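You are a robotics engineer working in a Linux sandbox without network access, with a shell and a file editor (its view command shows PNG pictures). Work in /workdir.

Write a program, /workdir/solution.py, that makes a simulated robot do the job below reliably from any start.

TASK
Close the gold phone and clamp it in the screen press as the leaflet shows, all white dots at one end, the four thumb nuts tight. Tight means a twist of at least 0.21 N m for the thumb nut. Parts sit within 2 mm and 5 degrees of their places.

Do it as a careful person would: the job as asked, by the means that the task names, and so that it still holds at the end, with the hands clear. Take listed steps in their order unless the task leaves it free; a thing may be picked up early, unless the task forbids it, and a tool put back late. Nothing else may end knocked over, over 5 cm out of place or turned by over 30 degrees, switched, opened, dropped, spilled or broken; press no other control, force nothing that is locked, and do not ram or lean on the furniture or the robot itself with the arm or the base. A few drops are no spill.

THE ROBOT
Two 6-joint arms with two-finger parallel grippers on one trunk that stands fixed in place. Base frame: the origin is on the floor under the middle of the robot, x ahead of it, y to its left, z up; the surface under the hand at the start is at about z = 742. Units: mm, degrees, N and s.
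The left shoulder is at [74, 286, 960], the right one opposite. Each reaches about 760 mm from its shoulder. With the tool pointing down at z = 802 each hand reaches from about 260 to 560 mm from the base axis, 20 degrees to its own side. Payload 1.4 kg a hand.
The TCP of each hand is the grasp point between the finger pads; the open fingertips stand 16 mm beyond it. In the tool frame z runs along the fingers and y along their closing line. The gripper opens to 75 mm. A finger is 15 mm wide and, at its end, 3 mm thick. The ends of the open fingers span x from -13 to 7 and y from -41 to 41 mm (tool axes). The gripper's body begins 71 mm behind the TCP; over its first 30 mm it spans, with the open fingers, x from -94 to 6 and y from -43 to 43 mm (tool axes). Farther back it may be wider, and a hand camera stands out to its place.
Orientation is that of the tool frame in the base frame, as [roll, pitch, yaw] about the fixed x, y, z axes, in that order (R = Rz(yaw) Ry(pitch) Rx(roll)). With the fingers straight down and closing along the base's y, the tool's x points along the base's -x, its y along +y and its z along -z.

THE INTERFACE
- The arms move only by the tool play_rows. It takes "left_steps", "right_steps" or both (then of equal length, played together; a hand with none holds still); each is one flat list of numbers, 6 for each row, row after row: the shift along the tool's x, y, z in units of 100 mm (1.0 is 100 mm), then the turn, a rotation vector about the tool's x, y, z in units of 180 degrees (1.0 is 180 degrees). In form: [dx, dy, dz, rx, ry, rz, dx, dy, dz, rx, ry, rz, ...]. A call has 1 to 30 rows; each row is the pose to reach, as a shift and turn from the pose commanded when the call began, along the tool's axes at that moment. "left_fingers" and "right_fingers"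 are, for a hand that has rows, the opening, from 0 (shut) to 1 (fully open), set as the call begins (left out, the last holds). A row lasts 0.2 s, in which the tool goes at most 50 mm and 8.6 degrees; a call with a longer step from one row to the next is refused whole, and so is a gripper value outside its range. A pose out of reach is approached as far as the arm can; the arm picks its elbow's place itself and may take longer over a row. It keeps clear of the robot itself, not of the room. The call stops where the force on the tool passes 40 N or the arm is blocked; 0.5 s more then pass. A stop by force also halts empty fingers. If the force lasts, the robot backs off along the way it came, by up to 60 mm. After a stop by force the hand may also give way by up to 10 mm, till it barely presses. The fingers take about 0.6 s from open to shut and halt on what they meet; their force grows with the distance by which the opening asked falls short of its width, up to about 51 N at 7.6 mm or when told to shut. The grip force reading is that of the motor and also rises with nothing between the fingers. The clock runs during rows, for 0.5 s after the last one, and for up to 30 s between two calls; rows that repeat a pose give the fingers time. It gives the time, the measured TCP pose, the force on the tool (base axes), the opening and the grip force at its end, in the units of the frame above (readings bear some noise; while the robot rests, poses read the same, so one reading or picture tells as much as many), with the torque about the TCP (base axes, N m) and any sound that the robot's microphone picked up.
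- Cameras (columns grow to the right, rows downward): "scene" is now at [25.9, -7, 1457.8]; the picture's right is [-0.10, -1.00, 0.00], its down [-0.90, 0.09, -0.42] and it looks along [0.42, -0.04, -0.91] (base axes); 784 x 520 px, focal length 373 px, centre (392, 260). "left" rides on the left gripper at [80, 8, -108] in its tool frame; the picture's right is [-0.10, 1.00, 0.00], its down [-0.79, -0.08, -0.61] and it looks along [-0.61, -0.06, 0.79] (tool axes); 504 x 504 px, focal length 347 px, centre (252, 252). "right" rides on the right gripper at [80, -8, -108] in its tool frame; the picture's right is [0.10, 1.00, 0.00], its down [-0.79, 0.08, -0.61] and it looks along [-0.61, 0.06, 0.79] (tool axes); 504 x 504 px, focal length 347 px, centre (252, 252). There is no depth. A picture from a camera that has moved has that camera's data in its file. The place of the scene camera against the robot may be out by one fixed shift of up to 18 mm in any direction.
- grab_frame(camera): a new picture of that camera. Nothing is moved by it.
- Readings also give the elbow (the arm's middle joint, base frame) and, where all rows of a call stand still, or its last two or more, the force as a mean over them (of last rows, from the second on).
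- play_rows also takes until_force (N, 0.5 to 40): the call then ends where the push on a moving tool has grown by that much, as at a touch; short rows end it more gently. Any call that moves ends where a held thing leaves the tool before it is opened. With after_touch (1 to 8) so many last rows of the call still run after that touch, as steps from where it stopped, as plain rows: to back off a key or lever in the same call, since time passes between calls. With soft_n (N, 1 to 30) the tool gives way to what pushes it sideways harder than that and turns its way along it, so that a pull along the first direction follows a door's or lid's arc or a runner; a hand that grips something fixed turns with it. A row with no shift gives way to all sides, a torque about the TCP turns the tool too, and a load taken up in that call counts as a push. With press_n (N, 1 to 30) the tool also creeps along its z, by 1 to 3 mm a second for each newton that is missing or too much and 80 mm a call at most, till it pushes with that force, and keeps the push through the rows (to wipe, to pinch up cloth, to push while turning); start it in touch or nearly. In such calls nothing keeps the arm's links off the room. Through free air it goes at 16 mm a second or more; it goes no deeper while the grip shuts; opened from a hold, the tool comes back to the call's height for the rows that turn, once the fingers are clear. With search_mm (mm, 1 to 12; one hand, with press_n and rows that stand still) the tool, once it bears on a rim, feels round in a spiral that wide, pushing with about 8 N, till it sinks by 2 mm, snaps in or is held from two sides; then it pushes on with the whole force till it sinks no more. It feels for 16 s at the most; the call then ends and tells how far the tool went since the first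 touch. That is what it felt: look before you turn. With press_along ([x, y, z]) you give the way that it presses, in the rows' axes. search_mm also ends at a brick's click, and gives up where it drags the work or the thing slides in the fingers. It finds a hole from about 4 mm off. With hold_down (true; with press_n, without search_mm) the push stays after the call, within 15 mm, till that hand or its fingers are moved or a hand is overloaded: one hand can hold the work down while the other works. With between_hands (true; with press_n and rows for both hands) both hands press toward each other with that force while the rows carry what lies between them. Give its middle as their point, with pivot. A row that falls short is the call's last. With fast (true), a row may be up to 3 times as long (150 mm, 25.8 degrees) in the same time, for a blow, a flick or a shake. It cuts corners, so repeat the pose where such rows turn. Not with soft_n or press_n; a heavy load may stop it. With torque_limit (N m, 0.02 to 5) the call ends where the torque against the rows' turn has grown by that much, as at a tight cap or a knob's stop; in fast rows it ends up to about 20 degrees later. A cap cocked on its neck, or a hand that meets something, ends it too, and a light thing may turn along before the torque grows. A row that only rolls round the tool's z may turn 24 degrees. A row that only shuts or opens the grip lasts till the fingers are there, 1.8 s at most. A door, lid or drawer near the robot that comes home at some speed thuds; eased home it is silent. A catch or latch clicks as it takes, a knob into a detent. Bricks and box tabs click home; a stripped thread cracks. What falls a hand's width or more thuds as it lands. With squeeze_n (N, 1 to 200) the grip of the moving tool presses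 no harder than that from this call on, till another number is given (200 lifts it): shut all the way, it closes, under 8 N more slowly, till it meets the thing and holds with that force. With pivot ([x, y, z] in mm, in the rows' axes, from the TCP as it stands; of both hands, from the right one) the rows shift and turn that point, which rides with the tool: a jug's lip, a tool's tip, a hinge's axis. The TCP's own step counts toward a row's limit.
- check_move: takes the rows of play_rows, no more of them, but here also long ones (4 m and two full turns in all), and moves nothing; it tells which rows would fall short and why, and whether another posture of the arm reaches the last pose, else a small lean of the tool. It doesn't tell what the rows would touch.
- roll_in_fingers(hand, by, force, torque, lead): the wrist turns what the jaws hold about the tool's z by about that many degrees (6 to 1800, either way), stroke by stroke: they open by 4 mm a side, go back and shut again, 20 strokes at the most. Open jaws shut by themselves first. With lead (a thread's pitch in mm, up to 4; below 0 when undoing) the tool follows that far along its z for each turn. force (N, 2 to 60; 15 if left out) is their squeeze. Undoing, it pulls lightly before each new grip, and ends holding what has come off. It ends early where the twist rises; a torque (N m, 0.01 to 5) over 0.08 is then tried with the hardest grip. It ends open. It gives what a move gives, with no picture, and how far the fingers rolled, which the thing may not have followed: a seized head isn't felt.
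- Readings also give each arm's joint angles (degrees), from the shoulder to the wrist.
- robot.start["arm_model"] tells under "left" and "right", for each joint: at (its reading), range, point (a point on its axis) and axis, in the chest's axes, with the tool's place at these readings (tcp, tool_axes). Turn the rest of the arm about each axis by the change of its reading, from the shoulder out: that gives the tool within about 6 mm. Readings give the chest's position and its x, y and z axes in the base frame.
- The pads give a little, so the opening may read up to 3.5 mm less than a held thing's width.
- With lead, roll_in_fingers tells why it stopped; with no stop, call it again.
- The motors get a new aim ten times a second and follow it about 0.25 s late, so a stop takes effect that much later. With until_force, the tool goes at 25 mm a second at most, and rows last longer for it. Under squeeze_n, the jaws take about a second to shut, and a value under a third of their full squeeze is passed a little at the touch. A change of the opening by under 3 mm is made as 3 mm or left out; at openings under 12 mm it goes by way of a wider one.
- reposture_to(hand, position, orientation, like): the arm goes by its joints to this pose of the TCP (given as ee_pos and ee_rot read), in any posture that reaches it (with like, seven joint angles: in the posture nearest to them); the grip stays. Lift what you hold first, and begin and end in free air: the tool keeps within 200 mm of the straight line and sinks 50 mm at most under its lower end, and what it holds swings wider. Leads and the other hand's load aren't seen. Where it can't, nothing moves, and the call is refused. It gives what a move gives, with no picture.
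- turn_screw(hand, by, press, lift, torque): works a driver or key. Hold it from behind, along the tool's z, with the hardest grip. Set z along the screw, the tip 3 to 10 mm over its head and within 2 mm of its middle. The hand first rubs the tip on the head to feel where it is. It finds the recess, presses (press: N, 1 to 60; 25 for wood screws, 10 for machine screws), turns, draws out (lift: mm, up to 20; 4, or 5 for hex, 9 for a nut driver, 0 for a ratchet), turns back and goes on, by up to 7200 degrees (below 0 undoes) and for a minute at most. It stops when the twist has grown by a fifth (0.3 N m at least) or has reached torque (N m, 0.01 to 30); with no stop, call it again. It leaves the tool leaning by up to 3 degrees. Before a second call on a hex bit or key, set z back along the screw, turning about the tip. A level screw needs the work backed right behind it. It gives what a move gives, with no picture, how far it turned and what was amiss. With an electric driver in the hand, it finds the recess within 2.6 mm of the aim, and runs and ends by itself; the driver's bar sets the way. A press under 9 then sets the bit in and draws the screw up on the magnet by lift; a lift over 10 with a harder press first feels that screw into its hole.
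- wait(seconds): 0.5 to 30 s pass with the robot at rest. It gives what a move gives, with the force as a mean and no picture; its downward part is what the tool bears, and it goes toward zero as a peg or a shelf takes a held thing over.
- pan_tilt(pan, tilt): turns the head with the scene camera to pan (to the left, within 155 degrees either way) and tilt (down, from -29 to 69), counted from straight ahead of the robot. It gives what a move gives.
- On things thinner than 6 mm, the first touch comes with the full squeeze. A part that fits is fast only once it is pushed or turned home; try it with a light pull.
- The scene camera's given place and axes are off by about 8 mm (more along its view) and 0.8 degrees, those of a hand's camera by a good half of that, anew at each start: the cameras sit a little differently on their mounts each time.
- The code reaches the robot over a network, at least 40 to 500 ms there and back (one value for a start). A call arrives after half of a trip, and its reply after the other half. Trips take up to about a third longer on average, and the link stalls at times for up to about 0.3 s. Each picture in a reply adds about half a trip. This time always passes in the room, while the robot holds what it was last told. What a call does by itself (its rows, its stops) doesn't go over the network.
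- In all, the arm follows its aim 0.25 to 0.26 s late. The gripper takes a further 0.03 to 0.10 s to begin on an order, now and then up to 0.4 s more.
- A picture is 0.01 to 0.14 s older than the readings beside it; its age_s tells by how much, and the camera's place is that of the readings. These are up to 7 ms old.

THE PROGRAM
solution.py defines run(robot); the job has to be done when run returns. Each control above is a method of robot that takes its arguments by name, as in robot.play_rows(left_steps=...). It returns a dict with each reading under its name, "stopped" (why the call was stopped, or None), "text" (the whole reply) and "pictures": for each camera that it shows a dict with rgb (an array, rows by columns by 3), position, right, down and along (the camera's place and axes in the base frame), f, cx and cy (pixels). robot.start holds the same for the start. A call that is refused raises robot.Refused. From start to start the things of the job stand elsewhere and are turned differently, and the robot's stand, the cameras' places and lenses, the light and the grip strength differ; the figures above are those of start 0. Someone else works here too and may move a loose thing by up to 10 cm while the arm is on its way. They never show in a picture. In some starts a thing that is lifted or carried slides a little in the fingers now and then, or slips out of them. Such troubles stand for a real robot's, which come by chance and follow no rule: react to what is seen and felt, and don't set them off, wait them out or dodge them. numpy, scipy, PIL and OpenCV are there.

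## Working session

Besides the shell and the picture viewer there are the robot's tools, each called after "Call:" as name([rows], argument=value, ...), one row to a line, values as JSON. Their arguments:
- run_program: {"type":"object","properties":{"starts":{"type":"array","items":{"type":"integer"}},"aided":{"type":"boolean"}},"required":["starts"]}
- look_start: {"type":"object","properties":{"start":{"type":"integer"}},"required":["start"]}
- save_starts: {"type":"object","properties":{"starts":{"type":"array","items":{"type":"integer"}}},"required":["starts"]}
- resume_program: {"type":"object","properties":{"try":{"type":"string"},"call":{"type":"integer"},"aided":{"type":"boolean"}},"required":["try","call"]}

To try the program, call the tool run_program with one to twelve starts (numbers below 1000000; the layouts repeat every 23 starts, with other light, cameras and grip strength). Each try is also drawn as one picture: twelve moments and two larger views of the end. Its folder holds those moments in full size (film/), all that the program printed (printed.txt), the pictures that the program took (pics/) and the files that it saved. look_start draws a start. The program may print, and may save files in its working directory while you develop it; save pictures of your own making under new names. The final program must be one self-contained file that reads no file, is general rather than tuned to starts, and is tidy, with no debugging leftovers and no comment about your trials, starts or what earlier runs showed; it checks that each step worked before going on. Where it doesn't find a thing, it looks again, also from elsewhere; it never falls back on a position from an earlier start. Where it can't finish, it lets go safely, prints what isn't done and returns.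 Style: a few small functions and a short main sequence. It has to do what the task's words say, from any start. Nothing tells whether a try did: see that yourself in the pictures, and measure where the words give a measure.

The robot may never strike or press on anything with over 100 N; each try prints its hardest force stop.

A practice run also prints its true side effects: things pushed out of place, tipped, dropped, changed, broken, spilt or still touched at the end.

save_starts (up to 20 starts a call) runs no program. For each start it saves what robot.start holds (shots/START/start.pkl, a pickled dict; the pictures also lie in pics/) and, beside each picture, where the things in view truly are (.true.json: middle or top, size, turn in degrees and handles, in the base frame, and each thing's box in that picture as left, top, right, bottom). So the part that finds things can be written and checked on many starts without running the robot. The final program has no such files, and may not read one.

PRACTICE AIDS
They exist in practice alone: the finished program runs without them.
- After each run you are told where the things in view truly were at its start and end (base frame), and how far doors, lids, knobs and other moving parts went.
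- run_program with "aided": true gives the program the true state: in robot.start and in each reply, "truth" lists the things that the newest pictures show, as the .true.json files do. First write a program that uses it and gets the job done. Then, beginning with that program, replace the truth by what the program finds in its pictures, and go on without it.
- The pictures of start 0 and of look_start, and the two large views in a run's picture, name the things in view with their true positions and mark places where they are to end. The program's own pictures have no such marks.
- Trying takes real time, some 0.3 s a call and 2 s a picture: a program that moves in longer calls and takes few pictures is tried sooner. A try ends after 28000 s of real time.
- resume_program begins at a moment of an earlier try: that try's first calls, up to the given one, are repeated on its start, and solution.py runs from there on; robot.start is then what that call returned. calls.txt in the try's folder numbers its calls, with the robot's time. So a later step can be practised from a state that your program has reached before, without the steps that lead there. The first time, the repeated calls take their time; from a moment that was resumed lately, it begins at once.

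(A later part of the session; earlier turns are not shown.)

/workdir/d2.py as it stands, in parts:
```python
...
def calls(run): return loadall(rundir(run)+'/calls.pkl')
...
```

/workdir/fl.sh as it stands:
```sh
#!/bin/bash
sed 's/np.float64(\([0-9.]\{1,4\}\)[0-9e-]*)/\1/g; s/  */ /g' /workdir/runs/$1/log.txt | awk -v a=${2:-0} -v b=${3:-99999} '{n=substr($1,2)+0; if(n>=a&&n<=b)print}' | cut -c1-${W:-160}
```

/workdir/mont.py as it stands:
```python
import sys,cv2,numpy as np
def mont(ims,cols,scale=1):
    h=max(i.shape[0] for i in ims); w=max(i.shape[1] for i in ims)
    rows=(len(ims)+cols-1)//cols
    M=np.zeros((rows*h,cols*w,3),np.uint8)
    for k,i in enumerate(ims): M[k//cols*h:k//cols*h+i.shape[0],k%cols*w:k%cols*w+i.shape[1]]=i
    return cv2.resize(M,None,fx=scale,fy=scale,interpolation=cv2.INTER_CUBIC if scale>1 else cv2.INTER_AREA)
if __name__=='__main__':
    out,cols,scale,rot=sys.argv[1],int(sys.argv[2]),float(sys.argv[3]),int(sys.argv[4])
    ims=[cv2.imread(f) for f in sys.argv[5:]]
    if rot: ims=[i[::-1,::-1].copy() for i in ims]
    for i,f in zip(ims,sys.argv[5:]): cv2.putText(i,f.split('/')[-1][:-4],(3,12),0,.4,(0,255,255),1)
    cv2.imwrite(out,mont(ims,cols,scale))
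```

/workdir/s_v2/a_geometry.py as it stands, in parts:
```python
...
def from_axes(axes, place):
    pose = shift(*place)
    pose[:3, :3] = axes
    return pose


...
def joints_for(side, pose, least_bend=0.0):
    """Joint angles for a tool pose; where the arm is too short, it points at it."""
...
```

```bash
cd /workdir; python3 - <<'E' 2>&1 | tail -120
from d2 import *
for nm,kw,r,n in calls('026_start1'):
    if 'time_s' not in r or nm!='play_rows': continue
    if 830<=n<=839 or 895<=n<=924 or 979<=n<=1000 or 1097<=n<=1105 or 1147<=n<=1158:
        P=from_axes(Rotation.from_euler('xyz',r['left_ee_rot'],degrees=True).as_matrix(),r['left_ee_pos'])
        print(n,np.array(r['left_ee_pos']),joints_for('left',P).round(1),np.array(r['left_wrist_force']),np.array(r['left_torque']),r['left_gripper_width'])
E
```

```text
830 [589.6 212.  805.4] [-11.3  55.9  49.   53.2 -13.4 -29.1] [ 7.7 -1.5  0.1] [-0.05  0.1  -0.04] 42.5
831 [584.9 213.1 802.9] [-11.3  55.5  50.2  53.  -13.3 -29.1] [-4.3  1.6 -0.9] [-0.09 -0.09 -0.05] 42.5
832 [589.3 212.3 807.1] [-11.3  55.5  49.5  52.9 -13.4 -29.1] [ 0.9 -0.1 -0.3] [-0.03  0.02 -0.01] 42.5
833 [589.9 213.5 807.5] [-11.3  55.5  49.4  52.9 -13.7 -28.6] [-1.7  1.4  0.8] [-0.03 -0.05 -0.13] 25.2
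834 [590.2 213.6 807.5] [-11.3  55.   50.5  51.6 -13.2 -26.3] [ 6.4 -1.9  2.1] [0.07 0.16 0.08] 25.0
835 [590.  215.3 806.7] [-11.1  54.8  51.1  50.9 -12.8 -25.1] [-3.7  0.4  0.7] [-0.09 -0.12  0.37] 24.7
836 [590.2 214.8 807.6] [-11.1  54.7  51.1  50.8 -12.7 -24.7] [ 4.6 -1.1  0.9] [-0.18 -0.07  0.28] 24.7
837 [590.2 214.7 807.6] [-11.   54.5  51.4  50.4 -12.  -23.3] [ 5.5 -1.8  1.1] [-0.11 -0.09  0.4 ] 25.0
838 [590.  214.4 807.3] [-11.   54.6  51.4  50.5 -11.8 -22.9] [ 2.4 -1.   1.8] [-0.14 -0.05  0.43] 25.0
839 [590.  214.8 807.4] [-10.9  54.1  52.4  49.5 -11.4 -21.9] [ 4.9 -1.6  2. ] [-0.05 -0.01  0.55] 25.0
895 [589.5 211.9 806.1] [-11.6  57.9  44.7  58.  -16.  -36.8] [-1.  -0.4  1.2] [-0.21 -0.14 -0.06] 26.4
896 [586.2 213.8 802.1] [-10.5  54.9  51.7  50.3  -7.7 -14.3] [ 0.  -1.  -0.7] [ 0.02 -0.01  0.07] 42.5
897 [585.4 215.5 802.2] [-10.3  54.8  51.8  50.4  -7.5 -14. ] [ 5.  -1.6 -0.5] [0.1  0.14 0.02] 25.4
898 [585.1 215.2 801.5] [-10.3  54.8  52.   50.1  -7.  -12.4] [ 2.9 -0.8  0.7] [-0.24  0.04  0.08] 25.4
899 [585.1 215.7 801.9] [-10.2  54.8  51.9  50.2  -6.1  -9.8] [ 5.4 -1.5  0.9] [-0.21  0.1   0.1 ] 25.4
900 [584.9 215.5 801.7] [-10.2  54.4  52.8  49.3  -5.2  -7.5] [1.7 0.4 0.5] [-0.19  0.05  0.1 ] 25.4
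901 [585.1 216.7 801.5] [-9.9 54.5 52.6 49.4 -4.2 -4.9] [ 2.7 -0.3  1.3] [-0.2  -0.02  0.12] 25.4
902 [585.3 218.1 801.6] [-9.6 54.4 52.7 49.2 -3.  -2. ] [1.7 0.4 1.5] [-0.09 -0.01  0.14] 25.2
903 [585.3 218.6 801.7] [-9.5 54.4 52.7 49.3 -2.1 -0.1] [ 3.5 -0.9  1. ] [-0.09  0.02  0.08] 25.2
904 [585.3 219.7 801. ] [-9.2 54.1 53.5 48.5 -1.   2.6] [-2.   0.4  1.7] [-0.02  0.02  0.15] 25.2
905 [585.3 219.5 801. ] [-9.1 54.1 53.6 48.5 -0.2  4.6] [-1.2 -0.3  0.9] [-0.05  0.07  0.1 ] 25.2
906 [585.6 220.1 801.2] [-9.  54.1 53.5 48.5  0.9  7.3] [ 2.3 -1.3  0.6] [-0.1   0.14  0.1 ] 25.2
907 [585.9 221.1 801.5] [-8.7 54.  53.6 48.5  2.   9.8] [ 5.4 -1.   0.1] [0.02 0.14 0.14] 25.2
908 [585.8 220.7 801.1] [-8.7 54.  53.7 48.4  2.8 11.7] [ 0.2 -0.1  1.2] [-0.05  0.09  0.11] 25.2
909 [586.  221.  801.3] [-8.5 54.2 53.2 49.   3.6 14. ] [0.1 0.  0.3] [-0.17  0.2   0.13] 25.2
910 [586.1 220.1 801.5] [-8.5 54.3 52.9 49.4  4.5 15.4] [ 2.1 -1.4  1.1] [-0.2  -0.03  0.39] 25.2
911 [586.2 221.5 801.2] [-8.3 54.4 52.9 49.4  4.8 15.9] [-2.6  0.   0.2] [-0.07 -0.04  0.43] 25.2
912 [586.2 221.8 801.2] [-8.2 54.4 52.7 49.6  5.1 16.3] [-4.6  0.2  0.6] [-0.11 -0.11  0.49] 25.2
913 [584.2 219.6 828.1] [-8.3 52.6 49.6 55.   5.6 16.6] [-1.1  0.3 -0.9] [-0.03 -0.09  0.  ] 42.2
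914 [605.6 296.  838.4] [ -2.8  62.2  28.8  72.3 -18.3 -44.6] [-4.4  0.6  0.7] [0.01 0.05 0.02] 42.2
916 [606.6 299.3 808.8] [ -2.5  62.7  34.7  65.4 -18.3 -44.6] [-1.  -0.7  0.4] [-0.04  0.03  0.01] 42.2
917 [607.6 303.6 806.7] [ -2.   63.   34.6  65.1 -18.3 -44.4] [-3.7 -0.6  0.5] [-0.06  0.    0.05] 42.2
918 [608.  303.8 806.6] [ -2.   62.8  35.   64.7 -18.4 -44.3] [ 1.4 -0.2  2.7] [ 0.06  0.21 -0.02] 26.4
919 [604.9 304.5 802.5] [ -1.2  58.6  44.4  54.6 -10.9 -21.7] [-0.6 -0.7 -0.8] [ 0.03 -0.03  0.03] 42.5
920 [605.1 304.6 802.7] [ -1.1  58.7  44.3  54.7 -10.9 -21.6] [ 5.6 -0.5  0.1] [0.14 0.05 0.12] 26.2
921 [605.2 304.  801.9] [ -1.2  58.7  44.5  54.4 -10.7 -21.3] [ 5.8 -0.2  2.7] [-0.16 -0.01  0.26] 26.2
922 [605.2 303.9 802.1] [ -1.2  58.5  44.9  54.  -10.4 -20.6] [ 5.1 -0.6  2.1] [-0.24  0.    0.37] 26.2
923 [605.2 303.5 801.8] [ -1.2  58.3  45.3  53.5 -10.3 -19.9] [4.6 0.2 1.7] [-0.11  0.05  0.43] 26.2
924 [604.2 304.6 801.5] [ -1.1  57.7  46.6  52.4  -9.5 -17.1] [-4.2  0.5  2.7] [-0.1  -0.2   0.11] 25.4
979 [589.3 210.3 803.4] [-12.1  59.4  42.3  61.  -18.4 -44.7] [ 2.9 -0.9 -0.8] [0.02 0.   0.01] 42.0
980 [589.3 210.3 806.3] [-12.2  59.   42.5  61.  -18.7 -44.8] [ 5.  -0.9 -0.9] [-0.03  0.07 -0.02] 42.0
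981 [588.7 210.4 806.5] [-12.2  58.7  43.   60.7 -18.6 -44.8] [ 3.8 -0.1  0.2] [0.01 0.07 0.  ] 26.4
982 [585.9 212.4 802.5] [-11.1  55.5  50.4  52.  -10.8 -21.9] [ 7.4 -2.7 -0.5] [0.06 0.07 0.06] 42.5
983 [584.8 214.6 801.9] [-11.   55.5  50.5  52.2 -11.  -21.5] [ 2.2 -1.4 -0.8] [ 0.09 -0.05  0.08] 25.7
984 [584.6 214.2 801.6] [-11.   55.5  50.6  52.  -10.6 -20.2] [ 4.9 -1.   1.7] [-0.2   0.1   0.11] 25.7
985 [584.1 214.5 801.8] [-10.9  54.8  51.8  50.8  -9.8 -17.5] [ 8.  -2.3  1.8] [-0.04  0.12  0.11] 25.2
986 [583.8 215.3 801.3] [-10.7  54.8  52.   50.6  -8.8 -15.2] [0.8 0.  1.3] [-0.21 -0.09  0.1 ] 25.2
987 [583.8 215.2 801.5] [-10.6  54.8  52.   50.5  -7.9 -12.8] [ 1.9 -0.2 -0.1] [-0.02 -0.09  0.08] 25.2
988 [583.7 216.8 801. ] [-10.3  54.3  53.1  49.3  -6.8 -10.1] [-0.9 -0.1  0.9] [0.02 0.   0.07] 25.2
989 [584.2 217.7 801.7] [-10.1  54.2  53.2  49.2  -5.6  -7.3] [ 7.8 -0.9  0.9] [-0.08  0.15  0.14] 25.2
990 [584.  218.  801.4] [-10.   53.8  54.   48.3  -4.8  -5.2] [ 4.  -1.   0.1] [-0.19  0.02  0.13] 25.2
991 [584.  217.9 801.2] [-9.9 53.9 53.9 48.4 -3.8 -2.8] [ 0.9 -0.2  0.8] [-0.21 -0.01  0.12] 25.2
992 [584.1 218.6 800.9] [-9.7 53.9 54.  48.3 -2.8 -0.4] [-0.2  0.4  0.4] [-0.24 -0.06  0.12] 25.2
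993 [584.  218.8 800.8] [-9.6 53.9 54.  48.2 -2.1  1.7] [-2.4  1.4 -0.5] [-0.26  0.04  0.13] 25.2
994 [584.4 220.1 801.1] [-9.3 53.9 53.9 48.4 -0.8  4.4] [ 1.5 -0.3  1.1] [-0.07 -0.06  0.07] 25.2
995 [584.5 220.4 801. ] [-9.1 53.8 54.  48.3  0.2  6.8] [-1.7  0.6 -0.2] [ 0.02 -0.07  0.12] 25.2
996 [584.4 220.7 801. ] [-9.  53.9 53.9 48.5  1.3  9.3] [-1.6 -0.1  0.4] [-0.13 -0.04  0.08] 25.2
997 [584.9 221.6 800.9] [-8.7 53.8 54.  48.4  2.3 11.8] [0.9 0.  0.7] [-0.1   0.13  0.09] 25.2
998 [585.  222.1 800.9] [-8.6 53.9 53.9 48.5  3.2 13.7] [-0.8 -0.7 -0.2] [-0.08  0.05  0.24] 25.2
999 [585.  222.  800.7] [-8.5 53.9 53.9 48.6  3.6 14.4] [-3.3  0.2  0.7] [-0.08 -0.07  0.39] 25.2
1000 [585.1 222.4 801. ] [-8.4 53.9 53.8 48.8  4.  14.9] [-3.7 -0.9 -0.3] [ 0.04 -0.18  0.56] 25.2
1097 [588.4 210.2 808.2] [-12.1  59.2  41.4  62.4 -18.2 -44.8] [ 3.2 -0.8  0.9] [0.02 0.11 0.  ] 42.0
1098 [590.3 211.7 806.4] [-11.9  59.5  41.3  61.9 -18.2 -44.7] [ 0.4 -0.6  1.5] [0.01 0.06 0.06] 42.0
1099 [589.1 213.  806.1] [-11.8  59.5  41.4  62.1 -18.4 -44.6] [-3.8  1.   1.2] [-0.15 -0.22 -0.1 ] 25.9
1100 [589.2 211.3 807.2] [-12.   58.7  42.8  60.5 -18.  -41.9] [ 6.3 -2.3  2.2] [-0.03  0.   -0.06] 25.7
1101 [589.9 213.3 807.1] [-11.8  57.9  44.5  58.4 -17.4 -38.1] [ 7.8 -2.3  1.2] [ 0.08  0.01 -0.08] 25.2
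1102 [589.8 214.2 807.1] [-11.7  57.7  44.9  57.8 -16.8 -36. ] [ 3.8 -1.8  2.1] [-0.07 -0.19 -0.02] 25.0
1103 [589.4 214.1 807.2] [-11.5  57.1  46.1  56.7 -15.9 -34.3] [ 3.9 -2.3  3.1] [-0.04 -0.12  0.33] 24.7
1104 [589.3 214.  807. ] [-11.5  56.9  46.7  56.1 -15.7 -33.8] [ 3.1 -2.2  3.5] [ 0.03 -0.13  0.47] 24.7
1105 [589.3 214.2 807.2] [-11.5  56.6  47.2  55.6 -15.5 -33.5] [ 4.7 -2.1  1.5] [0.06 0.   0.53] 24.7
1147 [589.8 211.1 805.9] [-11.9  59.8  40.9  62.3 -18.2 -44.7] [2.5 0.  0.7] [-0.02  0.09 -0.03] 42.0
1148 [589.4 212.6 804.1] [-11.8  59.9  41.1  62.2 -18.3 -44.5] [ 0.8 -0.2  2. ] [-0.05 -0.03 -0.11] 26.2
1149 [586.9 213.9 801.8] [-11.   55.8  49.9  52.2 -11.  -21.7] [ 6.7 -2.3 -0.6] [0.03 0.09 0.06] 42.0
1150 [587.  215.5 801.6] [-10.7  55.8  50.   52.1 -10.7 -21.4] [ 3.6 -0.6 -0.3] [-0.12 -0.02  0.  ] 26.6
1151 [586.7 214.7 801.5] [-10.8  55.6  50.4  51.6 -10.2 -19.3] [ 7.  -2.   1.4] [-0.19  0.12  0.14] 26.6
1152 [586.6 215.3 801.3] [-10.7  55.5  50.7  51.3  -9.5 -17.4] [ 3.8 -0.5  1.8] [-0.19  0.06  0.07] 26.6
1153 [586.5 215.5 801.3] [-10.6  55.2  51.3  50.5  -8.4 -14.7] [ 4.6 -1.4  0.6] [-0.16  0.1   0.07] 26.6
1154 [586.8 217.1 801.1] [-10.2  55.2  51.4  50.3  -7.3 -12.1] [ 0.5 -1.8  2.3] [-0.08 -0.01  0.12] 26.6
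1155 [586.7 217.1 801.1] [-10.1  55.   51.7  50.   -6.3  -9.6] [0.5 0.3 0.8] [-0.19  0.    0.11] 26.4
1156 [586.4 216.3 800.6] [-10.2  54.8  52.3  49.3  -5.5  -7.2] [-3.5  1.2  0. ] [-0.16 -0.06  0.08] 26.4
1157 [586.7 217.5 801.2] [-9.8 54.7 52.4 49.2 -4.3 -4.7] [ 3.  -1.4  1.8] [-0.15  0.07  0.09] 26.4
1158 [586.5 217.3 800.9] [-9.8 54.7 52.4 49.2 -3.9 -3.8] [-2.5 -1.1  2. ] [ 0.05 -0.11  0.57] 26.4
```

```bash
cd /workdir; cat s/b_shapes.py
```

```text
# ---------------------------------------------------------------- shapes

class Solid:
    """A convex body of one colour. Upright faces are darker by `shade`; `trust` weighs its edges."""

    def __init__(self, corners, colour, shade=0.65, trust=1.0):
        self.corners, self.trust = np.array(corners, float), trust
        hull = ConvexHull(self.corners)
        self.planes, face = np.unique(hull.equations.round(6) + 0.0, axis=0, return_inverse=True)
        face, normals = face.ravel(), self.planes[:, :3]
        self.colours = np.outer(shade + (1 - shade) * np.abs(normals[:, 2]), colour)
        self.edges = [(*self.corners[np.delete(hull.simplices[i], k)], normals[face[i]], normals[face[j]])
                      for i, near in enumerate(hull.neighbors) for k, j in enumerate(near) if face[i] < face[j]]

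    def samples(self, spacing):
        """Rows of point, edge direction, the two face normals and weight."""
        printed = np.ptp(self.corners[:, 2]) < 0.25
        for a, b, one, other in self.edges:
            length = norm(b - a)
            if self.trust and length > 0.3 and not (printed and max(one[2], other[2]) < 0.9):
                count, weight = max(1, round(length / spacing)), self.trust * min(1, length / spacing)
                for k in range(count):
                    yield [*(a + (b - a) * (k + 0.5) / count), *((b - a) / length), *one, *other, weight]


class Shape:
    """Solids that move as one: the main body, the mark that tells its ends apart, and the rest."""

    def __init__(self, spacing, *solids):
        self.solids = solids
        self.samples = np.array([row for solid in solids for row in solid.samples(spacing)]).reshape(-1, 13)
        self.half, self.face = solids[0].corners.max(0)[:2], solids[0].corners[:, 2].max()
        self.top = max(solid.corners[:, 2].max() for solid in solids)

    def grid(self, along, across, height):
        """Points spread over its outline."""
        return combinations(np.linspace(-1, 1, along), np.linspace(-1, 1, across), (1,)).T * (*self.half, height)


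def prism(outline, low, high, colour, **look):
    return Solid([(x, y, z) for x, y in outline for z in (low, high)], colour, **look)


def box(x0, x1, y0, y1):
    return np.array([(x0, y0), (x1, y0), (x1, y1), (x0, y1)], float)


def disc(x, y, radius, step=30):
    angle = np.radians(np.arange(0, 360, step))
    return np.stack([x + radius * np.cos(angle), y + radius * np.sin(angle)], 1)


def rounded(length, width, radius):
    angle = np.radians([90 * corner + 30 * k for corner in range(4) for k in range(4)])
    middles = np.repeat(CORNERS, 4, 0) * (np.array([length, width]) / 2 - radius)
    return middles + radius * np.stack([np.cos(angle), np.sin(angle)], 1)


def rim(outer, inner, low, high, colour, **look):
    return [prism([outer[k - 1], outer[k], inner[k], inner[k - 1]], low, high, colour, **look)
            for k in range(len(outer))]


def corner_guides(middle, half, leg, thick, low, high):
    x, y = half
    legs = box(x, x + thick, y - leg, y + thick), box(x - leg, x, y, y + thick)
    return [prism(one * corner + middle, low, high, BLACK, shade=0.9) for corner in CORNERS for one in legs]


def finger(side):
    tip = [(x, y, 16) for x in (7, -5) for y in (0, 2)]
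    knee = [(6.5, 0, -11), (6.5, 7.3, -11), (-25, 0.8, -11), (-25, 7, -11)]
    root = [(6.5, 3, -61), (6.5, 24, -61), (6.5, 24, -52), (-70, 3, -45), (-70, 24, -45), (-70, 3, -61)]
    return Shape(1.5, Solid(np.array(tip + knee) * (1, side, 1), CHARCOAL, shade=1),
                 Solid(np.array(knee + root) * (1, side, 1), CHARCOAL, shade=1, trust=0.3))


BLACK, CHARCOAL, WHITE, STEEL = (30, 30, 30), (45, 45, 45), (220, 218, 210), (170, 170, 170)
CORNERS = np.array([(1, 1), (-1, 1), (-1, -1), (1, -1)])
STUDS, STUD_TOP, GUIDE_TOP, RAIL_HEIGHT = CORNERS * (72.0, 45.0), 55.0, 24.0, 7.0
BOARD_POCKET, BATTERY_POCKET = (-39.0, -3.0), (20.0, 0.0)
SHAPES = {
    "mat": Shape(10, prism(box(-175, 175, -277.5, 277.5), -2, 0, (105, 105, 105), shade=0.8, trust=0.3),
                 prism(box(-205, 440, -308, 295), -30, -2, WHITE, trust=0)),
    "base": Shape(3, prism(rounded(179.7, 121.5, 7.4), 3, 16, (165, 55, 50)),
                  prism(disc(-79, 0, 7.4), 16, 16.2, WHITE),
                  *corner_guides((0, 0), (62.9, 29.8), 16, 3.4, 16, GUIDE_TOP),
                  *[prism(disc(*stud, 4), 16, 36, (140, 90, 85), shade=0.8, trust=0) for stud in STUDS],
                  *[prism(disc(*stud, 4), 36, STUD_TOP, STEEL, shade=0.8, trust=0.6) for stud in STUDS]),
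    "plate": Shape(3, prism(box(-84, 84, -56, 56), 0, 5, (190, 190, 195), shade=0.55),
                   prism(disc(0, 0, 14), 12, 27, CHARCOAL),
                   *[prism(disc(*stud, 5), 5, 5.1, CHARCOAL) for stud in STUDS]),
    "pad": Shape(2.5, prism(rounded(123.8, 57.7, 6.4), 0, 5, (235, 95, 45), shade=0.75)),
    "screen": Shape(2.5, prism(rounded(123.8, 57.7, 6.4), 1.2, 3, (42, 42, 42), shade=0.9, trust=0.6),
                    prism(disc(-56, 18, 3.3), 3, 3.1, WHITE, trust=3),
                    prism(box(-57, -55.1, -5.6, 5.6), 3, 3.1, (150, 150, 150), trust=2)),
    "phone": Shape(2.5, prism(rounded(123.5, 57.5, 7), 1, 1.1, (150, 125, 85), trust=0),
                   prism(disc(-52, 22, 3), 1.3, 1.5, WHITE),
                   *rim(rounded(124, 58, 7), rounded(120.4, 54.4, 5.2), 1.2, 6.4, (200, 170, 115), shade=0.42, trust=0.6),
                   prism(rounded(116, 49.7, 3), 1.1, 1.3, (85, 85, 87), trust=0.3),
                   *corner_guides(BOARD_POCKET, (15.5, 18.5), 7, 1.6, 1.3, 2.2),
                   *corner_guides(BATTERY_POCKET, (34.6, 17.5), 10, 1.6, 1.3, 2.2)),
    "battery": Shape(2, prism(box(-33.8, 33.8, -16.9, 16.9), 0.7, 4, (175, 175, 178)),
                     prism(box(21, 29.7, -14.8, 14.8), 4, 4.1, (60, 120, 205)),
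                     prism(box(-33.8, -29, -16.9, 16.9), 4, 4.1, (205, 135, 55))),
    "nut": Shape(1.5, prism(disc(0, 0, 13.9, 15), 5, 15, (170, 130, 55), shade=0.6),
                 prism(disc(0, 0, 4.3), 15, 15.1, (30, 22, 10), trust=0.7)),
    "board": Shape(1.5, prism(box(-14.6, 14.6, -17.8, 17.8), 0, 2.2, (35, 85, 50)),
                   prism(box(8.3, 13.8, -7.1, 7.1), 2.2, 2.7, (200, 110, 45)),
                   prism(box(-12.9, 5.2, -16.3, 16.3), 2.2, 4, (140, 140, 138))),
    "rails": Shape(3, *[prism(box(x - 3, x + 3, -25, 25), 0, RAIL_HEIGHT, CHARCOAL, trust=0) for x in (40, -40)]),
}
SYMMETRY = {"pad": 180, "plate": 180, "nut": 8}
FINGERS = {side: finger(side) for side in (1, -1)}
PALM = Shape(1, prism(box(-94, 9, -90, 90), -100, -55, CHARCOAL, trust=0))
DECK = Shape(1, prism(box(-200, 178, -455, 455), 870, 895, CHARCOAL, trust=0))
```

```bash
cd /workdir && cat s/d_vision.py
```

```text
# ---------------------------------------------------------------- matching shapes to a picture

CHANNELS = np.float32([[0.3, 0.5, 0.2], [1.0, -1.0, 0.0], [0.5, 0.5, -1.0]])
WIDE = ((4, 16), (2, 6), (1, 4), (1, 3))
NEAR = ((2, 9), (1, 4), (1, 3))
FINE = ((1, 6), (1, 3))
SHINY = ("plate", "screen", "nut")
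GOOD_MATCH, SURE_MATCH, WELL_SEEN = 0.45, 0.65, 15


def cast(things, camera, slopes):
    """Colour, depth and index of the thing that each ray from a camera meets first."""
    rays = np.c_[slopes.reshape(-1, 2), np.ones(slopes.size // 2)]
    u, v = rays[:, 0].copy(), rays[:, 1].copy()
    colour, depth, owner = np.full(rays.shape, 150.0), np.full(len(rays), np.inf), np.full(len(rays), -1)
    for index, thing in enumerate(things):
        eye = inv(thing.pose) @ camera
        back = inv(eye)
        for solid in thing.shape.solids:
            corners = apply(back, solid.corners)
            at = corners[:, :2] / np.maximum(corners[:, 2:], 1e-3)
            low, high = (at.min(0), at.max(0)) if corners[:, 2].min() > 1 else ((-9, -9), (9, 9))
            near = np.flatnonzero((u >= low[0]) & (u <= high[0]) & (v >= low[1]) & (v <= high[1]))
            if not len(near) or corners[:, 2].max() < 1:
                continue
            slope = rays[near] @ (solid.planes[:, :3] @ eye[:3, :3]).T + 1e-12
            reach = -(solid.planes @ eye[:, 3]) / slope
            entry = np.where(slope < 0, reach, -np.inf)
            first = entry.max(1)
            hit = (first < np.where(slope > 0, reach, np.inf).min(1)) & (first > 0) & (first < depth[near])
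            near = near[hit]
            colour[near], depth[near], owner[near] = solid.colours[entry[hit].argmax(1)], first[hit], index
    shape = slopes.shape[:-1]
    return (colour @ CHANNELS.T).reshape(*shape, 3), depth.reshape(shape), owner.reshape(shape)


def tops(things, points):
    """The height of these things, seen from far above, at each point."""
    sky = shift(*points.mean(0)[:2], 1e5) @ turn(X, 180.0)
    rays = apply(inv(sky), points)
    return np.maximum(1e5 - cast(things, sky, rays[:, :2] / rays[:, 2:])[1], SURFACE - 2)


def resting(shape, pose, supports):
    """The pose in which a shape comes to lie on what is under it."""
    foot = shape.grid(27, 9, 0) * (*(1 - 2.5 / shape.half), 0)
    heights = tops(supports, apply(levelled(pose, SURFACE), foot))
    along, across, height = linprog((0, 0, 1), -(foot + (0, 0, 1)), -heights, bounds=(None, None)).x
    return levelled(pose, height) @ turn(Y, -np.degrees(np.arctan(along))) @ turn(X, np.degrees(np.arctan(across)))


class View:
    """A picture, in brightness and two colour differences, and the node of its camera."""

    def __init__(self, picture, camera):
        rgb = picture["rgb"].astype(np.float32)
        self.camera, self.focal = camera, picture["f"]
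        self.centre, self.size = np.array([picture["cx"], picture["cy"]]) - 0.5, np.array(rgb.shape[1::-1])
        self.rgb = rgb  #DEV
        some = rgb[::6, ::6].reshape(-1, 3) + 1
        tint = some / some.mean(1, keepdims=True)
        grey = np.median(tint[np.ptp(tint, axis=1) <= max(0.35, np.ptp(tint, axis=1).min())], 0)
        image = rgb / grey @ CHANNELS.T
        self.levels = {step: cv2.GaussianBlur(image, (0, 0), blur) for step, blur in ((1, 0.6), (2, 1.6), (4, 3.4))}

    def project(self, points):
        local = apply(inv(self.camera.pose), points)
        return local[..., :2] / np.maximum(local[..., 2:], 1e-3) * self.focal + self.centre, local[..., 2]

    def inside(self, pixels, border=0):
        return ((pixels > border) & (pixels < self.size - 1 - border)).all(-1)

    def sample(self, pixels, step=1):
        u, v = np.moveaxis(np.clip(pixels, -1e4, 1e4).astype(np.float32), -1, 0)
        return cv2.remap(self.levels[step], u, v, cv2.INTER_LINEAR, borderMode=cv2.BORDER_REPLICATE)

    def cast(self, things, pixels):
        return cast(things, self.camera.pose, (pixels - self.centre) / self.focal)

    def shows_reversed(self, things, part):
        """Whether the mark of a part shows at the other end than it should."""
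        mark = part.shape.solids[1].corners.mean(0) + 0.6 * combinations((-1, 1), (-1, 1), (0,)).T
        pixels = self.project(apply(part.pose, [mark, mark * (-1, -1, 1)]))[0]
        colour, _, owner = self.cast(things, pixels)
        expected, seen = (np.subtract(*pair.mean(1)) for pair in (colour, self.sample(pixels)))
        shown = self.inside(pixels).all() and (owner == things.index(part)).all()
        return shown and seen @ expected < -0.35 * expected @ expected


class Edges:
    """The edge points that a view should show, and how well the picture matches at offsets across each."""

    def __init__(self, view, things, wanted, step, reach):
        self.step, self.offsets = step, np.arange(-2 * reach, 2 * reach + 1) * step / 2
        self.gather(view, wanted)
        self.keep(view.inside(self.pixels, 3 * step) & (self.depth > 20))
        self.keep(view.cast(things, self.pixels)[1] > self.depth - 0.3)
        self.expect(view, things, wanted)
        if len(self.owner):
            self.compare(view, reach)

    def keep(self, mask):
        for name in ("owner", "shiny", "weight", "pixels", "depth", "normal", "jacobian"):
            setattr(self, name, getattr(self, name)[mask])

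    def gather(self, view, wanted):
        columns = [self.outline(view, thing) for thing in wanted]
        self.owner = np.repeat(np.arange(len(wanted)), [len(column[0]) for column in columns])
        self.shiny = np.array([thing.kind in SHINY for thing in wanted])[self.owner]
        *plain, blocks = zip(*columns)
        self.pixels, self.depth, self.normal, self.weight = map(np.concatenate, plain)
        self.jacobian = block_diag(*blocks)

    def outline(self, view, thing):
        """Pixel, depth, normal, weight and shift per twist for a thing's silhouette and sharp edges."""
        pose, rows = inv(view.camera.pose) @ thing.pose, thing.shape.samples
        sight = inv(pose)[:3, 3] - rows[:, :3]
        one, other = (sight * rows[:, 6:9]).sum(1) > 0, (sight * rows[:, 9:12]).sum(1) > 0
        rows = rows[(one != other) | (one & ((rows[:, 6:9] * rows[:, 9:12]).sum(1) < 0.5))][::self.step]
        local, direction = apply(pose, rows[:, :3]), rows[:, 3:6] @ pose[:3, :3].T
        depth = np.maximum(local[:, 2:], 1)
        flat = local[:, :2] / depth
        along = direction[:, :2] - flat * direction[:, 2:]
        length = norm(along, axis=1) + 1e-9
        normal = along[:, ::-1] * (1, -1) / length[:, None]
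        pull = np.c_[normal, -(flat * normal).sum(1)] * view.focal / depth @ pose[:3, :3]
        weight = rows[:, 12] * np.minimum(1, length * np.minimum(1, view.focal / depth[:, 0]))
        jacobian = np.c_[pull, np.radians(np.cross(rows[:, :3], pull))]
        return flat * view.focal + view.centre, depth[:, 0], normal, weight, jacobian

    def expect(self, view, things, wanted):
        across = np.arange(-9.5, 10) * self.step / 2
        colour, _, owner = view.cast(things, self.pixels[:, None] + across[:, None] * self.normal[:, None])
        slope = np.diff(colour, axis=1)
        contrast = norm(slope[:, 9], axis=1)
        masks = [index for index, thing in enumerate(things) if thing.kind == "robot" and thing not in wanted]
        good = (contrast > 12) & ~np.isin(owner, masks).any(1)
        self.weight = self.weight * np.minimum(1, contrast / 70) ** 2
        self.keep(good)
        self.pattern = gaussian_filter1d(slope[good], 2.2, axis=1, mode="constant")[:, 3:-3]

    def compare(self, view, reach):
        """Correlates with the pattern; on shiny things also with reversed brightness, at colour edges by hue alone."""
        across = np.arange(-2 * reach - 6.5, 2 * reach + 7) * self.step / 2
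        line = self.pixels[:, None] + across[:, None] * self.normal[:, None]
        along = (self.normal[:, ::-1] * (1, -1))[:, None] * self.step
        slope = np.diff(sum(view.sample(line + k * along, self.step) for k in (-1.3, 0, 1.3)) / 3, axis=1)
        window = np.exp(-0.5 * (np.arange(-6, 7) / 4.0) ** 2)
        slide = np.lib.stride_tricks.sliding_window_view
        cross = np.einsum("nsck,nkc->nsc", slide(slope, 13, axis=1), self.pattern * window[:, None])
        own, seen = (window @ self.pattern ** 2)[:, None], slide(slope ** 2, 13, axis=1) @ window

        def correlation(weights):
            size = np.abs(weights)
            return cross @ weights / np.sqrt((own @ size + 4) * ((seen + 0.06 * own) @ size + 4))

        self.score = np.max([correlation((1, 1, 1)), 0.8 * correlation((-1, 1, 1)) * self.shiny[:, None],
                             0.9 * correlation((0, 1, 1)) * (own @ (0, 1, 1) > 250)], 0)

    def rough(self, prior):
        """The offsets, within a few sigma of the prior, that lay the most edges on good matches."""
        rng = np.random.default_rng(0)
        pick = rng.permutation(len(self.owner))[:350]
        modes, sizes, _ = np.linalg.svd(self.jacobian @ np.linalg.cholesky(prior), full_matrices=False)
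        modes = (modes * sizes)[:, :10]
        count = modes.shape[1]
        mean, spread = np.zeros(count), np.eye(count)
        for width in (9, 7, 5, 5, 3, 1):
            table = np.pad(maximum_filter1d(np.clip(self.score[pick], 0, 1) ** 3, width, axis=1), ((0, 0), (1, 1)))
            tries = np.vstack([mean, rng.multivariate_normal(mean, spread, 1200)])
            cell = np.clip((tries @ modes[pick].T - self.offsets[0]) * 2 / self.step + 1.5, 0, table.shape[1] - 1)
            gain = table[np.arange(len(pick)), cell.astype(int)] @ self.weight[pick] / self.weight[pick].sum()
            best = tries[np.argsort(0.003 * (tries ** 2).sum(1) - gain)[:50]]
            mean, spread = best[:4].mean(0), np.cov(best.T) + 1e-5 * np.eye(count)
        return modes @ best[0]

    def nearest(self, expected, width):
        """Offset and quality of the best match near the expected offset of each edge."""
        score, rows = self.score, np.arange(len(self.score))
        peak = (score[:, 1:-1] >= score[:, :-2]) & (score[:, 1:-1] > score[:, 2:])
        distance = (self.offsets[1:-1] - expected[:, None]) / width
        k = (np.clip(score[:, 1:-1], 0, 1) ** 2 * peak / (1 + distance ** 2)).argmax(1) + 1
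        a, b, c = score[rows, k - 1], score[rows, k], score[rows, k + 1]
        fraction = np.clip(0.5 * (a - c) / np.minimum(a - 2 * b + c, -1e-9), -0.5, 0.5)
        return self.offsets[k] + fraction * self.step / 2, np.clip((b - 0.4) / 0.35, 0, 1) * peak[rows, k - 1]

    def fit(self, prior, moved, expected, weight):
        """Robust least squares. Gives the gain, the pull on the prior and how well each edge matches."""
        for width in np.array([2.0, 1.4, 1.0, 0.7, 0.7]) * self.step:
            offset, quality = self.nearest(expected, 1.5 * width)
            trust = weight * quality / (1 + ((offset - expected) / width) ** 2) ** 2 / self.step ** 2
            information = self.jacobian.T @ (self.jacobian * trust[:, None])
            damping = inv(np.eye(len(prior)) + information @ prior)
            pull = damping @ (self.jacobian.T @ (trust * offset) + information @ moved)
            expected = self.jacobian @ (prior @ pull - moved)
        return damping @ information, pull, quality * (np.abs(offset - expected) < 1.3 * self.step)


def align(view, things, wanted, schedule):
    """Updates the belief so that the edges of `wanted` fit the picture, and notes how well each one does."""
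    belief = view.camera.belief
    total, counted, learnt = np.zeros(len(belief.cov)), np.ones(len(wanted)), 0.0
    jitter = np.diag(np.tile(np.square([0.15, 0.15, 0.3, 0.3, 0.3, 0.15]), len(wanted)))
    for thing in wanted:
        thing.seen = thing.match = 0.0
    for step, reach in schedule:
        edges = Edges(view, things, wanted, step, reach)
        if len(edges.owner) < 10:
            continue
        relative = np.vstack([thing.jacobian(thing.pose) - view.camera.jacobian(thing.pose) for thing in wanted])
        lever = belief.cov @ relative.T
        prior = relative @ lever + jitter
        expected = edges.rough(prior) if (step, reach) == schedule[0] else np.zeros(len(edges.owner))
        gain, pull, good = edges.fit(prior, relative @ total, expected, edges.weight * counted[edges.owner])
        belief.nudge(lever @ pull - total)
        total, learnt = lever @ pull, lever @ gain @ lever.T
        for index, thing in enumerate(wanted):
            weight = edges.weight * (edges.owner == index)
            thing.seen, thing.match = weight.sum(), weight @ good / (weight.sum() + 1e-9)
            counted[index] = step > 1 or (thing.match > 0.3 and thing.seen > 5)
    belief.cov = belief.cov - learnt
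    belief.cov = (belief.cov + belief.cov.T) / 2


# ---------------------------------------------------------------- finding shapes in a picture

def features(image):
    """Colour slopes and hue, scaled so that faint and strong ones count almost alike."""
    image = cv2.GaussianBlur(np.float32(image), (0, 0), 0.9)
    slopes = np.dstack([cv2.Sobel(image, -1, 1, 0), cv2.Sobel(image, -1, 0, 1)])
    hue = image[..., 1:] / (image[..., :1] + 20)
    return (slopes / np.sqrt((slopes ** 2).sum(2, keepdims=True) + 40 ** 2),
            hue / np.sqrt((hue ** 2).sum(2, keepdims=True) + 0.25 ** 2))


def ground_pixels(view, middle, cells, cell):
    span = np.arange(-cells, cells + 1) * cell
    return view.project(middle + np.dstack([*np.meshgrid(span, span), np.zeros((len(span), len(span)))]))[0]


def likely_poses(view, thing, ground, others, radius, count):
    """Likeness and pose where the picture, seen from above, looks most like a thing, within `radius` of it."""
    start, shape, first = thing.pose[:3, 3], thing.shape, heading(thing.pose) - SYMMETRY.get(thing.kind, 0) / 2
    cell = max(1.0, norm(shape.half) / 45, radius / 220)
    middle, small, large = start + (0, 0, shape.face), int(norm(shape.half) / cell) + 5, int(radius / cell)
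    pixels, patch = ground_pixels(view, middle, large + small, cell), ground_pixels(view, middle, small, cell)
    free = view.inside(pixels, 2) & (view.cast(others, pixels)[2] < 0)
    free = cv2.erode(np.float32(free), np.ones((3, 3)))[..., None]
    slopes, hue = features(view.sample(pixels))
    size = [fft.next_fast_len(len(pixels), True)] * 2
    spectrum = fft.rfft2(np.dstack([slopes, hue, (hue ** 2).sum(2), np.ones_like(free)]) * free, size, (0, 1))
    peaks = []
    for angle in first + np.arange(0, SYMMETRY.get(thing.kind, 360), 4 if small > 30 else 8):
        thing.local = inv(thing.parent.pose) @ shift(*start) @ turn(Z, angle)
        colour, _, owner = view.cast([thing, *ground], patch)
        slopes, hue = features(colour)
        body = np.float32(owner == 0)
        slopes *= cv2.dilate(body, np.ones((5, 5)))[..., None]
        body = 0.3 * body[..., None] / (body.sum() + 1)
        kernel = np.dstack([slopes / ((slopes ** 2).sum() + 1), 2 * hue * body, -body, -(hue ** 2 * body).sum(2)])
        product = (spectrum * fft.rfft2(kernel, size, (0, 1)).conj()).sum(2)
        score = np.float32(fft.irfft2(product, size)[:2 * large + 1, :2 * large + 1])
        y, x = np.nonzero(score == cv2.dilate(score, np.ones((9, 9))))
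        peaks += [(score[y[k], x[k]], x[k] - large, y[k] - large, angle) for k in np.argsort(-score[y, x])[:count]]
    found = []
    for likeness, x, y, angle in sorted(peaks, reverse=True):
        pose = shift(cell * x, cell * y) @ shift(*start) @ turn(Z, angle)
        if len(found) < count and all(norm(to_twist(inv(other) @ pose)) > 15 for _, other in found):
            found.append((likeness, pose))
    return found
```

```bash
cd /workdir && ./fl.sh 026_start1 436 520 | grep -v "route" | cut -c1-140
```

```text
[436 758s] MARK run down
[436 758s] plan nut left direct off -7 az 150 lean 32 0.40 0.01 1.30 [-35. 73. 27. 47. -1. -0.] [ 7. 23. 108. 18. 8. 16.]
[439 763s] pic 98 robot:0.94/51 robot:0.81/51
[439 763s] find nut [585.69 -48.18 742. ] -8.17 0.00 0.00 0.03
[439 763s] find nut [560.69 -75.18 742. ] -8.17 0.00 0.00 0.03
[439 763s] find nut [650.69 23.82 742. ] -8.17 0.00 0.00 0.02
[439 763s] find nut [585.05 -47.73 742.26] -8.17 0.00 0.00 0.13
[439 763s] find nut [560.21 -74.56 742.22] -8.17 0.00 0.00 0.13
[439 763s] find nut [649.63 23.81 749.7 ] -8.17 0.01 20.18 0.12
[439 763s] TROUBLE the nut is not where it was
[439 763s] MARK trouble
[446 776s] pic 99 mat:0.99/19 base:0.89/68 plate:0.92/106 nut:0.97/30 nut:0.95/34 nut:1.00/31 nut:1.00/29
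[446 776s] find nut [580.97 -49.66 742.08] -8.09 1.00 31.25 0.85
[446 776s] find nut [580.28 -49.57 742.24] -8.09 1.00 31.27 0.95
[446 776s] pic 99 mat:0.99/19 base:0.89/68 plate:0.92/106 nut:0.97/30 nut:0.95/34 nut:1.00/31 nut:1.00/29
[446 776s] plan nut left direct off -7 az 150 lean 32 0.40 0.01 1.33 [-34. 73. 26. 47. 1. 4.] [ 7. 23. 107. 18. 8. 16.]
[449 784s] pic 100 robot:0.94/51 robot:0.79/51
[449 784s] find nut [582.49 -55.13 742.25] -12.05 0.00 0.00 0.03
[449 784s] find nut [567.49 -69.13 742.25] -12.05 0.00 0.00 0.03
[449 784s] find nut [608.49 -30.13 742.25] -12.05 0.00 0.00 0.03
[449 784s] find nut [582.07 -54.73 742.25] -12.05 0.00 0.00 0.13
[449 784s] find nut [567.14 -68.66 742.22] -12.05 0.00 0.00 0.13
[449 784s] find nut [607.94 -29.85 742.29] -12.05 0.00 0.00 0.13
[449 784s] TROUBLE the nut is not where it was
[449 784s] MARK trouble
[456 796s] pic 101 mat:0.99/19 base:0.90/68 plate:0.92/106 nut:0.96/30 nut:0.95/34 nut:1.00/31 nut:1.00/29
[456 796s] find nut [580.9 -49.64 742.08] -12.00 1.00 31.29 0.86
[456 796s] find nut [580.22 -49.56 742.24] -12.00 1.00 31.30 0.96
[456 796s] pic 101 mat:0.99/19 base:0.90/68 plate:0.92/106 nut:0.96/30 nut:0.95/34 nut:1.00/31 nut:1.00/29
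[456 796s] plan nut left direct off -7 az 150 lean 32 0.41 0.01 1.43 [-34. 74. 25. 48. 4. 7.] [ 7. 23. 107. 18. 8. 16.]
[459 803s] pic 102 robot:0.92/51 robot:0.79/51 nut:1.00/6
[461 806s] pic 103 mat:1.00/7 robot:0.93/51 robot:0.81/51 nut:0.99/72 nut:0.85/14
[462 809s] steer [ 0.19 -0.44 -2.8 -0.13 0.28 -0.15]
[463 810s] steer [ 1.78 -0.9 2.86 -0.17 -0.25 -0.04]
[464 811s] steer [-0.32 0.22 1.6 0.07 0.36 -0.09]
[464 811s] steer [-0.32 0.22 -1.1 0.07 0.36 -0.09]
[465 812s] steer [-1.3 1.52 -3.06 0.15 0.56 -0.05]
[466 814s] steer [ 1.26 -1.21 2.66 -0.22 -0.06 -0.04]
[467 815s] steer [0.17 0.98 1.41 0.13 0.3 0.06]
[468 816s] steer [ 1.07 -0.81 1.37 -0.28 0. -0.1 ]
[469 818s] pick miss [ 0.34 0.12 2.21 0.08 0.49 -0.05]
[470 820s] grip nut 28.00 25.40
[471 820s] pic 104 mat:0.02/7 robot:0.56/42 robot:0.90/39 nut:0.89/47
[471 820s] held [ 3.3 0.2 1.73 -0.23 -0.19 0. ] 0.89
[474 826s] pic 105 mat:0.71/10 robot:0.96/44 robot:0.82/33 base:0.79/138 plate:0.78/147 nut:0.83/52 nut:0.94/75 nut:0.71/47 nut:0.97/64
[475 828s] steer [ 0.68 0.23 1.27 -0.15 -0.37 0.16]
[476 828s] pic 106 mat:0.70/8 robot:0.90/43 robot:0.84/40 base:0.78/128 plate:0.76/123 nut:0.80/67 nut:0.92/73 nut:0.74/48 nut:0.89/65
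[476 828s] steer [ 0.48 0.29 -1.42 -0.18 -0.07 0.21]
[477 830s] steer [ 0.67 -0.29 0.87 -0.14 -0.29 0.06]
[478 831s] steer [ 0.38 0.5 0.46 -0.03 -0.21 0.21]
[479 832s] steer [ 0.38 0.8 0.56 -0.03 -0.21 0.21]
[480 834s] steer [ 0.38 0.29 0.58 -0.31 -0.25 0.06]
[480 834s] steer [ 0.38 0.29 -4.42 -0.31 -0.25 0.06]
[481 835s] steer [ 0.48 0.2 -1.83 -0.41 -0.33 0.11]
[481 835s] steer [ 0.48 0.2 -6.63 -0.41 -0.33 0.11]
[482 836s] steer [-0.52 -0.09 -6.42 -0.35 -0.04 0.1 ]
[483 837s] steer [-0.62 0.01 -6.32 -0.35 -0.04 0.1 ]
[484 839s] steer [-1.82 0.46 0.53 -0.03 -0.21 0.21]
[485 839s] pic 107 mat:0.64/7 robot:0.90/43 robot:0.86/42 base:0.78/125 plate:0.72/115 nut:0.82/66 nut:0.94/72 nut:0.81/48 nut:0.89/66
[485 839s] misfit nut [ 1.67 -1.16 -1.03 -0.17 -0.13 -0.18] 0.81
[486 840s] steer [-2.82 0.41 1.65 -0.26 0.86 -0.03]
[487 842s] steer [ 1.98 0.31 2.29 -0.17 -0.28 -0.01]
[488 842s] pic 108 mat:0.69/8 robot:0.91/43 robot:0.88/40 base:0.78/125 plate:0.75/119 nut:0.80/67 nut:0.92/72 nut:0.76/48 nut:0.91/65
[488 842s] steer [ 2.51 -0.03 0.59 -0.1 -0.12 -0.08]
[489 844s] steer [1.43 1.16 0.39 0.02 0.05 0.07]
[490 845s] steer [ 1.51 -0.13 0.21 -0.23 0.11 -0.09]
[491 846s] steer [-0.88 0.47 -0.87 -0.09 0.69 0.01]
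[492 847s] steer [ 0.7 -0.72 -0.18 -0.26 0.32 -0.14]
[493 848s] steer [ 0.52 0.57 0.11 -0.1 0.29 0.06]
[494 850s] steer [-1.09 -0.22 -0.56 -0.26 0.73 -0.1 ]
[495 851s] steer [ 1. -0.71 -0.29 -0.09 0.29 -0.14]
[496 852s] steer [ 0.73 0.86 -4.7 -0.02 0.27 0.01]
[497 854s] steer [ 1.02 -0.02 -1.7 -0.25 0.01 -0.09]
[498 855s] steer [ 0.82 0.28 -1.7 -0.25 0.01 -0.09]
[498 855s] steer [ 0.82 0.28 -6.5 -0.25 0.01 -0.09]
[499 856s] steer [-0.88 0.28 -6.19 -0.27 0.32 -0.04]
[500 858s] steer [-1.37 0.63 -0.54 0.05 0.15 0.07]
[501 858s] pic 109 mat:0.66/7 robot:0.90/42 robot:0.87/41 base:0.78/126 plate:0.74/115 nut:0.84/66 nut:0.94/72 nut:0.80/49 nut:0.87/66
[501 858s] misfit nut [ 1.43 -1.14 0.32 -0.56 -0.73 -0.07] 0.80
[502 859s] steer [ 1.74 1.02 2.44 0.02 -0.3 0.08]
[503 859s] pic 110 mat:0.68/8 robot:0.90/42 robot:0.89/40 base:0.79/125 plate:0.75/117 nut:0.78/67 nut:0.92/72 nut:0.78/49 nut:0.90/65
[503 859s] steer [ 2.11 0.28 0.9 -0.01 -0.1 -0.06]
[504 861s] steer [ 1.91 0.28 1.01 0.01 -0.01 -0.06]
[505 862s] steer [-0.59 0.09 0.24 -0.05 0.52 -0.07]
[506 864s] steer [ 1.29 -1.29 0.91 0.04 0.09 -0.26]
[507 865s] steer [ 0.71 0.29 0.72 0.08 0.29 -0.07]
[508 866s] steer [ 0.6 -0.69 0.52 0.08 0.29 -0.17]
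[509 867s] steer [ 0.61 -0.01 0.52 0.08 0.29 -0.07]
[510 868s] steer [ 0.5 -0.11 0.42 -0.01 0.3 -0.12]
[510 868s] steer [ 0.51 -0.11 -4.58 -0.01 0.3 -0.12]
[511 870s] steer [-1.7 -0.48 -2.07 -0.02 0.62 0.03]
[512 871s] steer [-0.29 0.23 -0.51 0.25 0.25 0.13]
[512 871s] steer [-0.28 0.22 -5.31 0.25 0.25 0.13]
[513 872s] steer [-0.48 0.42 -3.31 0.04 0.09 0.13]
[514 874s] steer [-0.78 0.34 -0.82 0.04 0.09 0.03]
[515 874s] pic 111 mat:0.67/7 robot:0.89/42 robot:0.90/41 base:0.78/126 plate:0.74/114 nut:0.83/66 nut:0.92/72 nut:0.81/49 nut:0.89/66
[515 874s] misfit nut [ 0.96 -0.77 0.47 -0.25 -0.6 -0.12] 0.81
[518 877s] pic 112 mat:0.69/9 robot:0.81/48 robot:0.88/44 base:0.81/130 plate:0.75/136 nut:0.81/68 nut:0.94/74 nut:0.96/72 nut:0.97/65
[518 877s] misfit nut [ 0.73 -0.47 0.07 -0.01 -0.48 -0.19] 0.96
[518 877s] MARK nut
[518 877s] strokes 0.04 left 31 8.00
```

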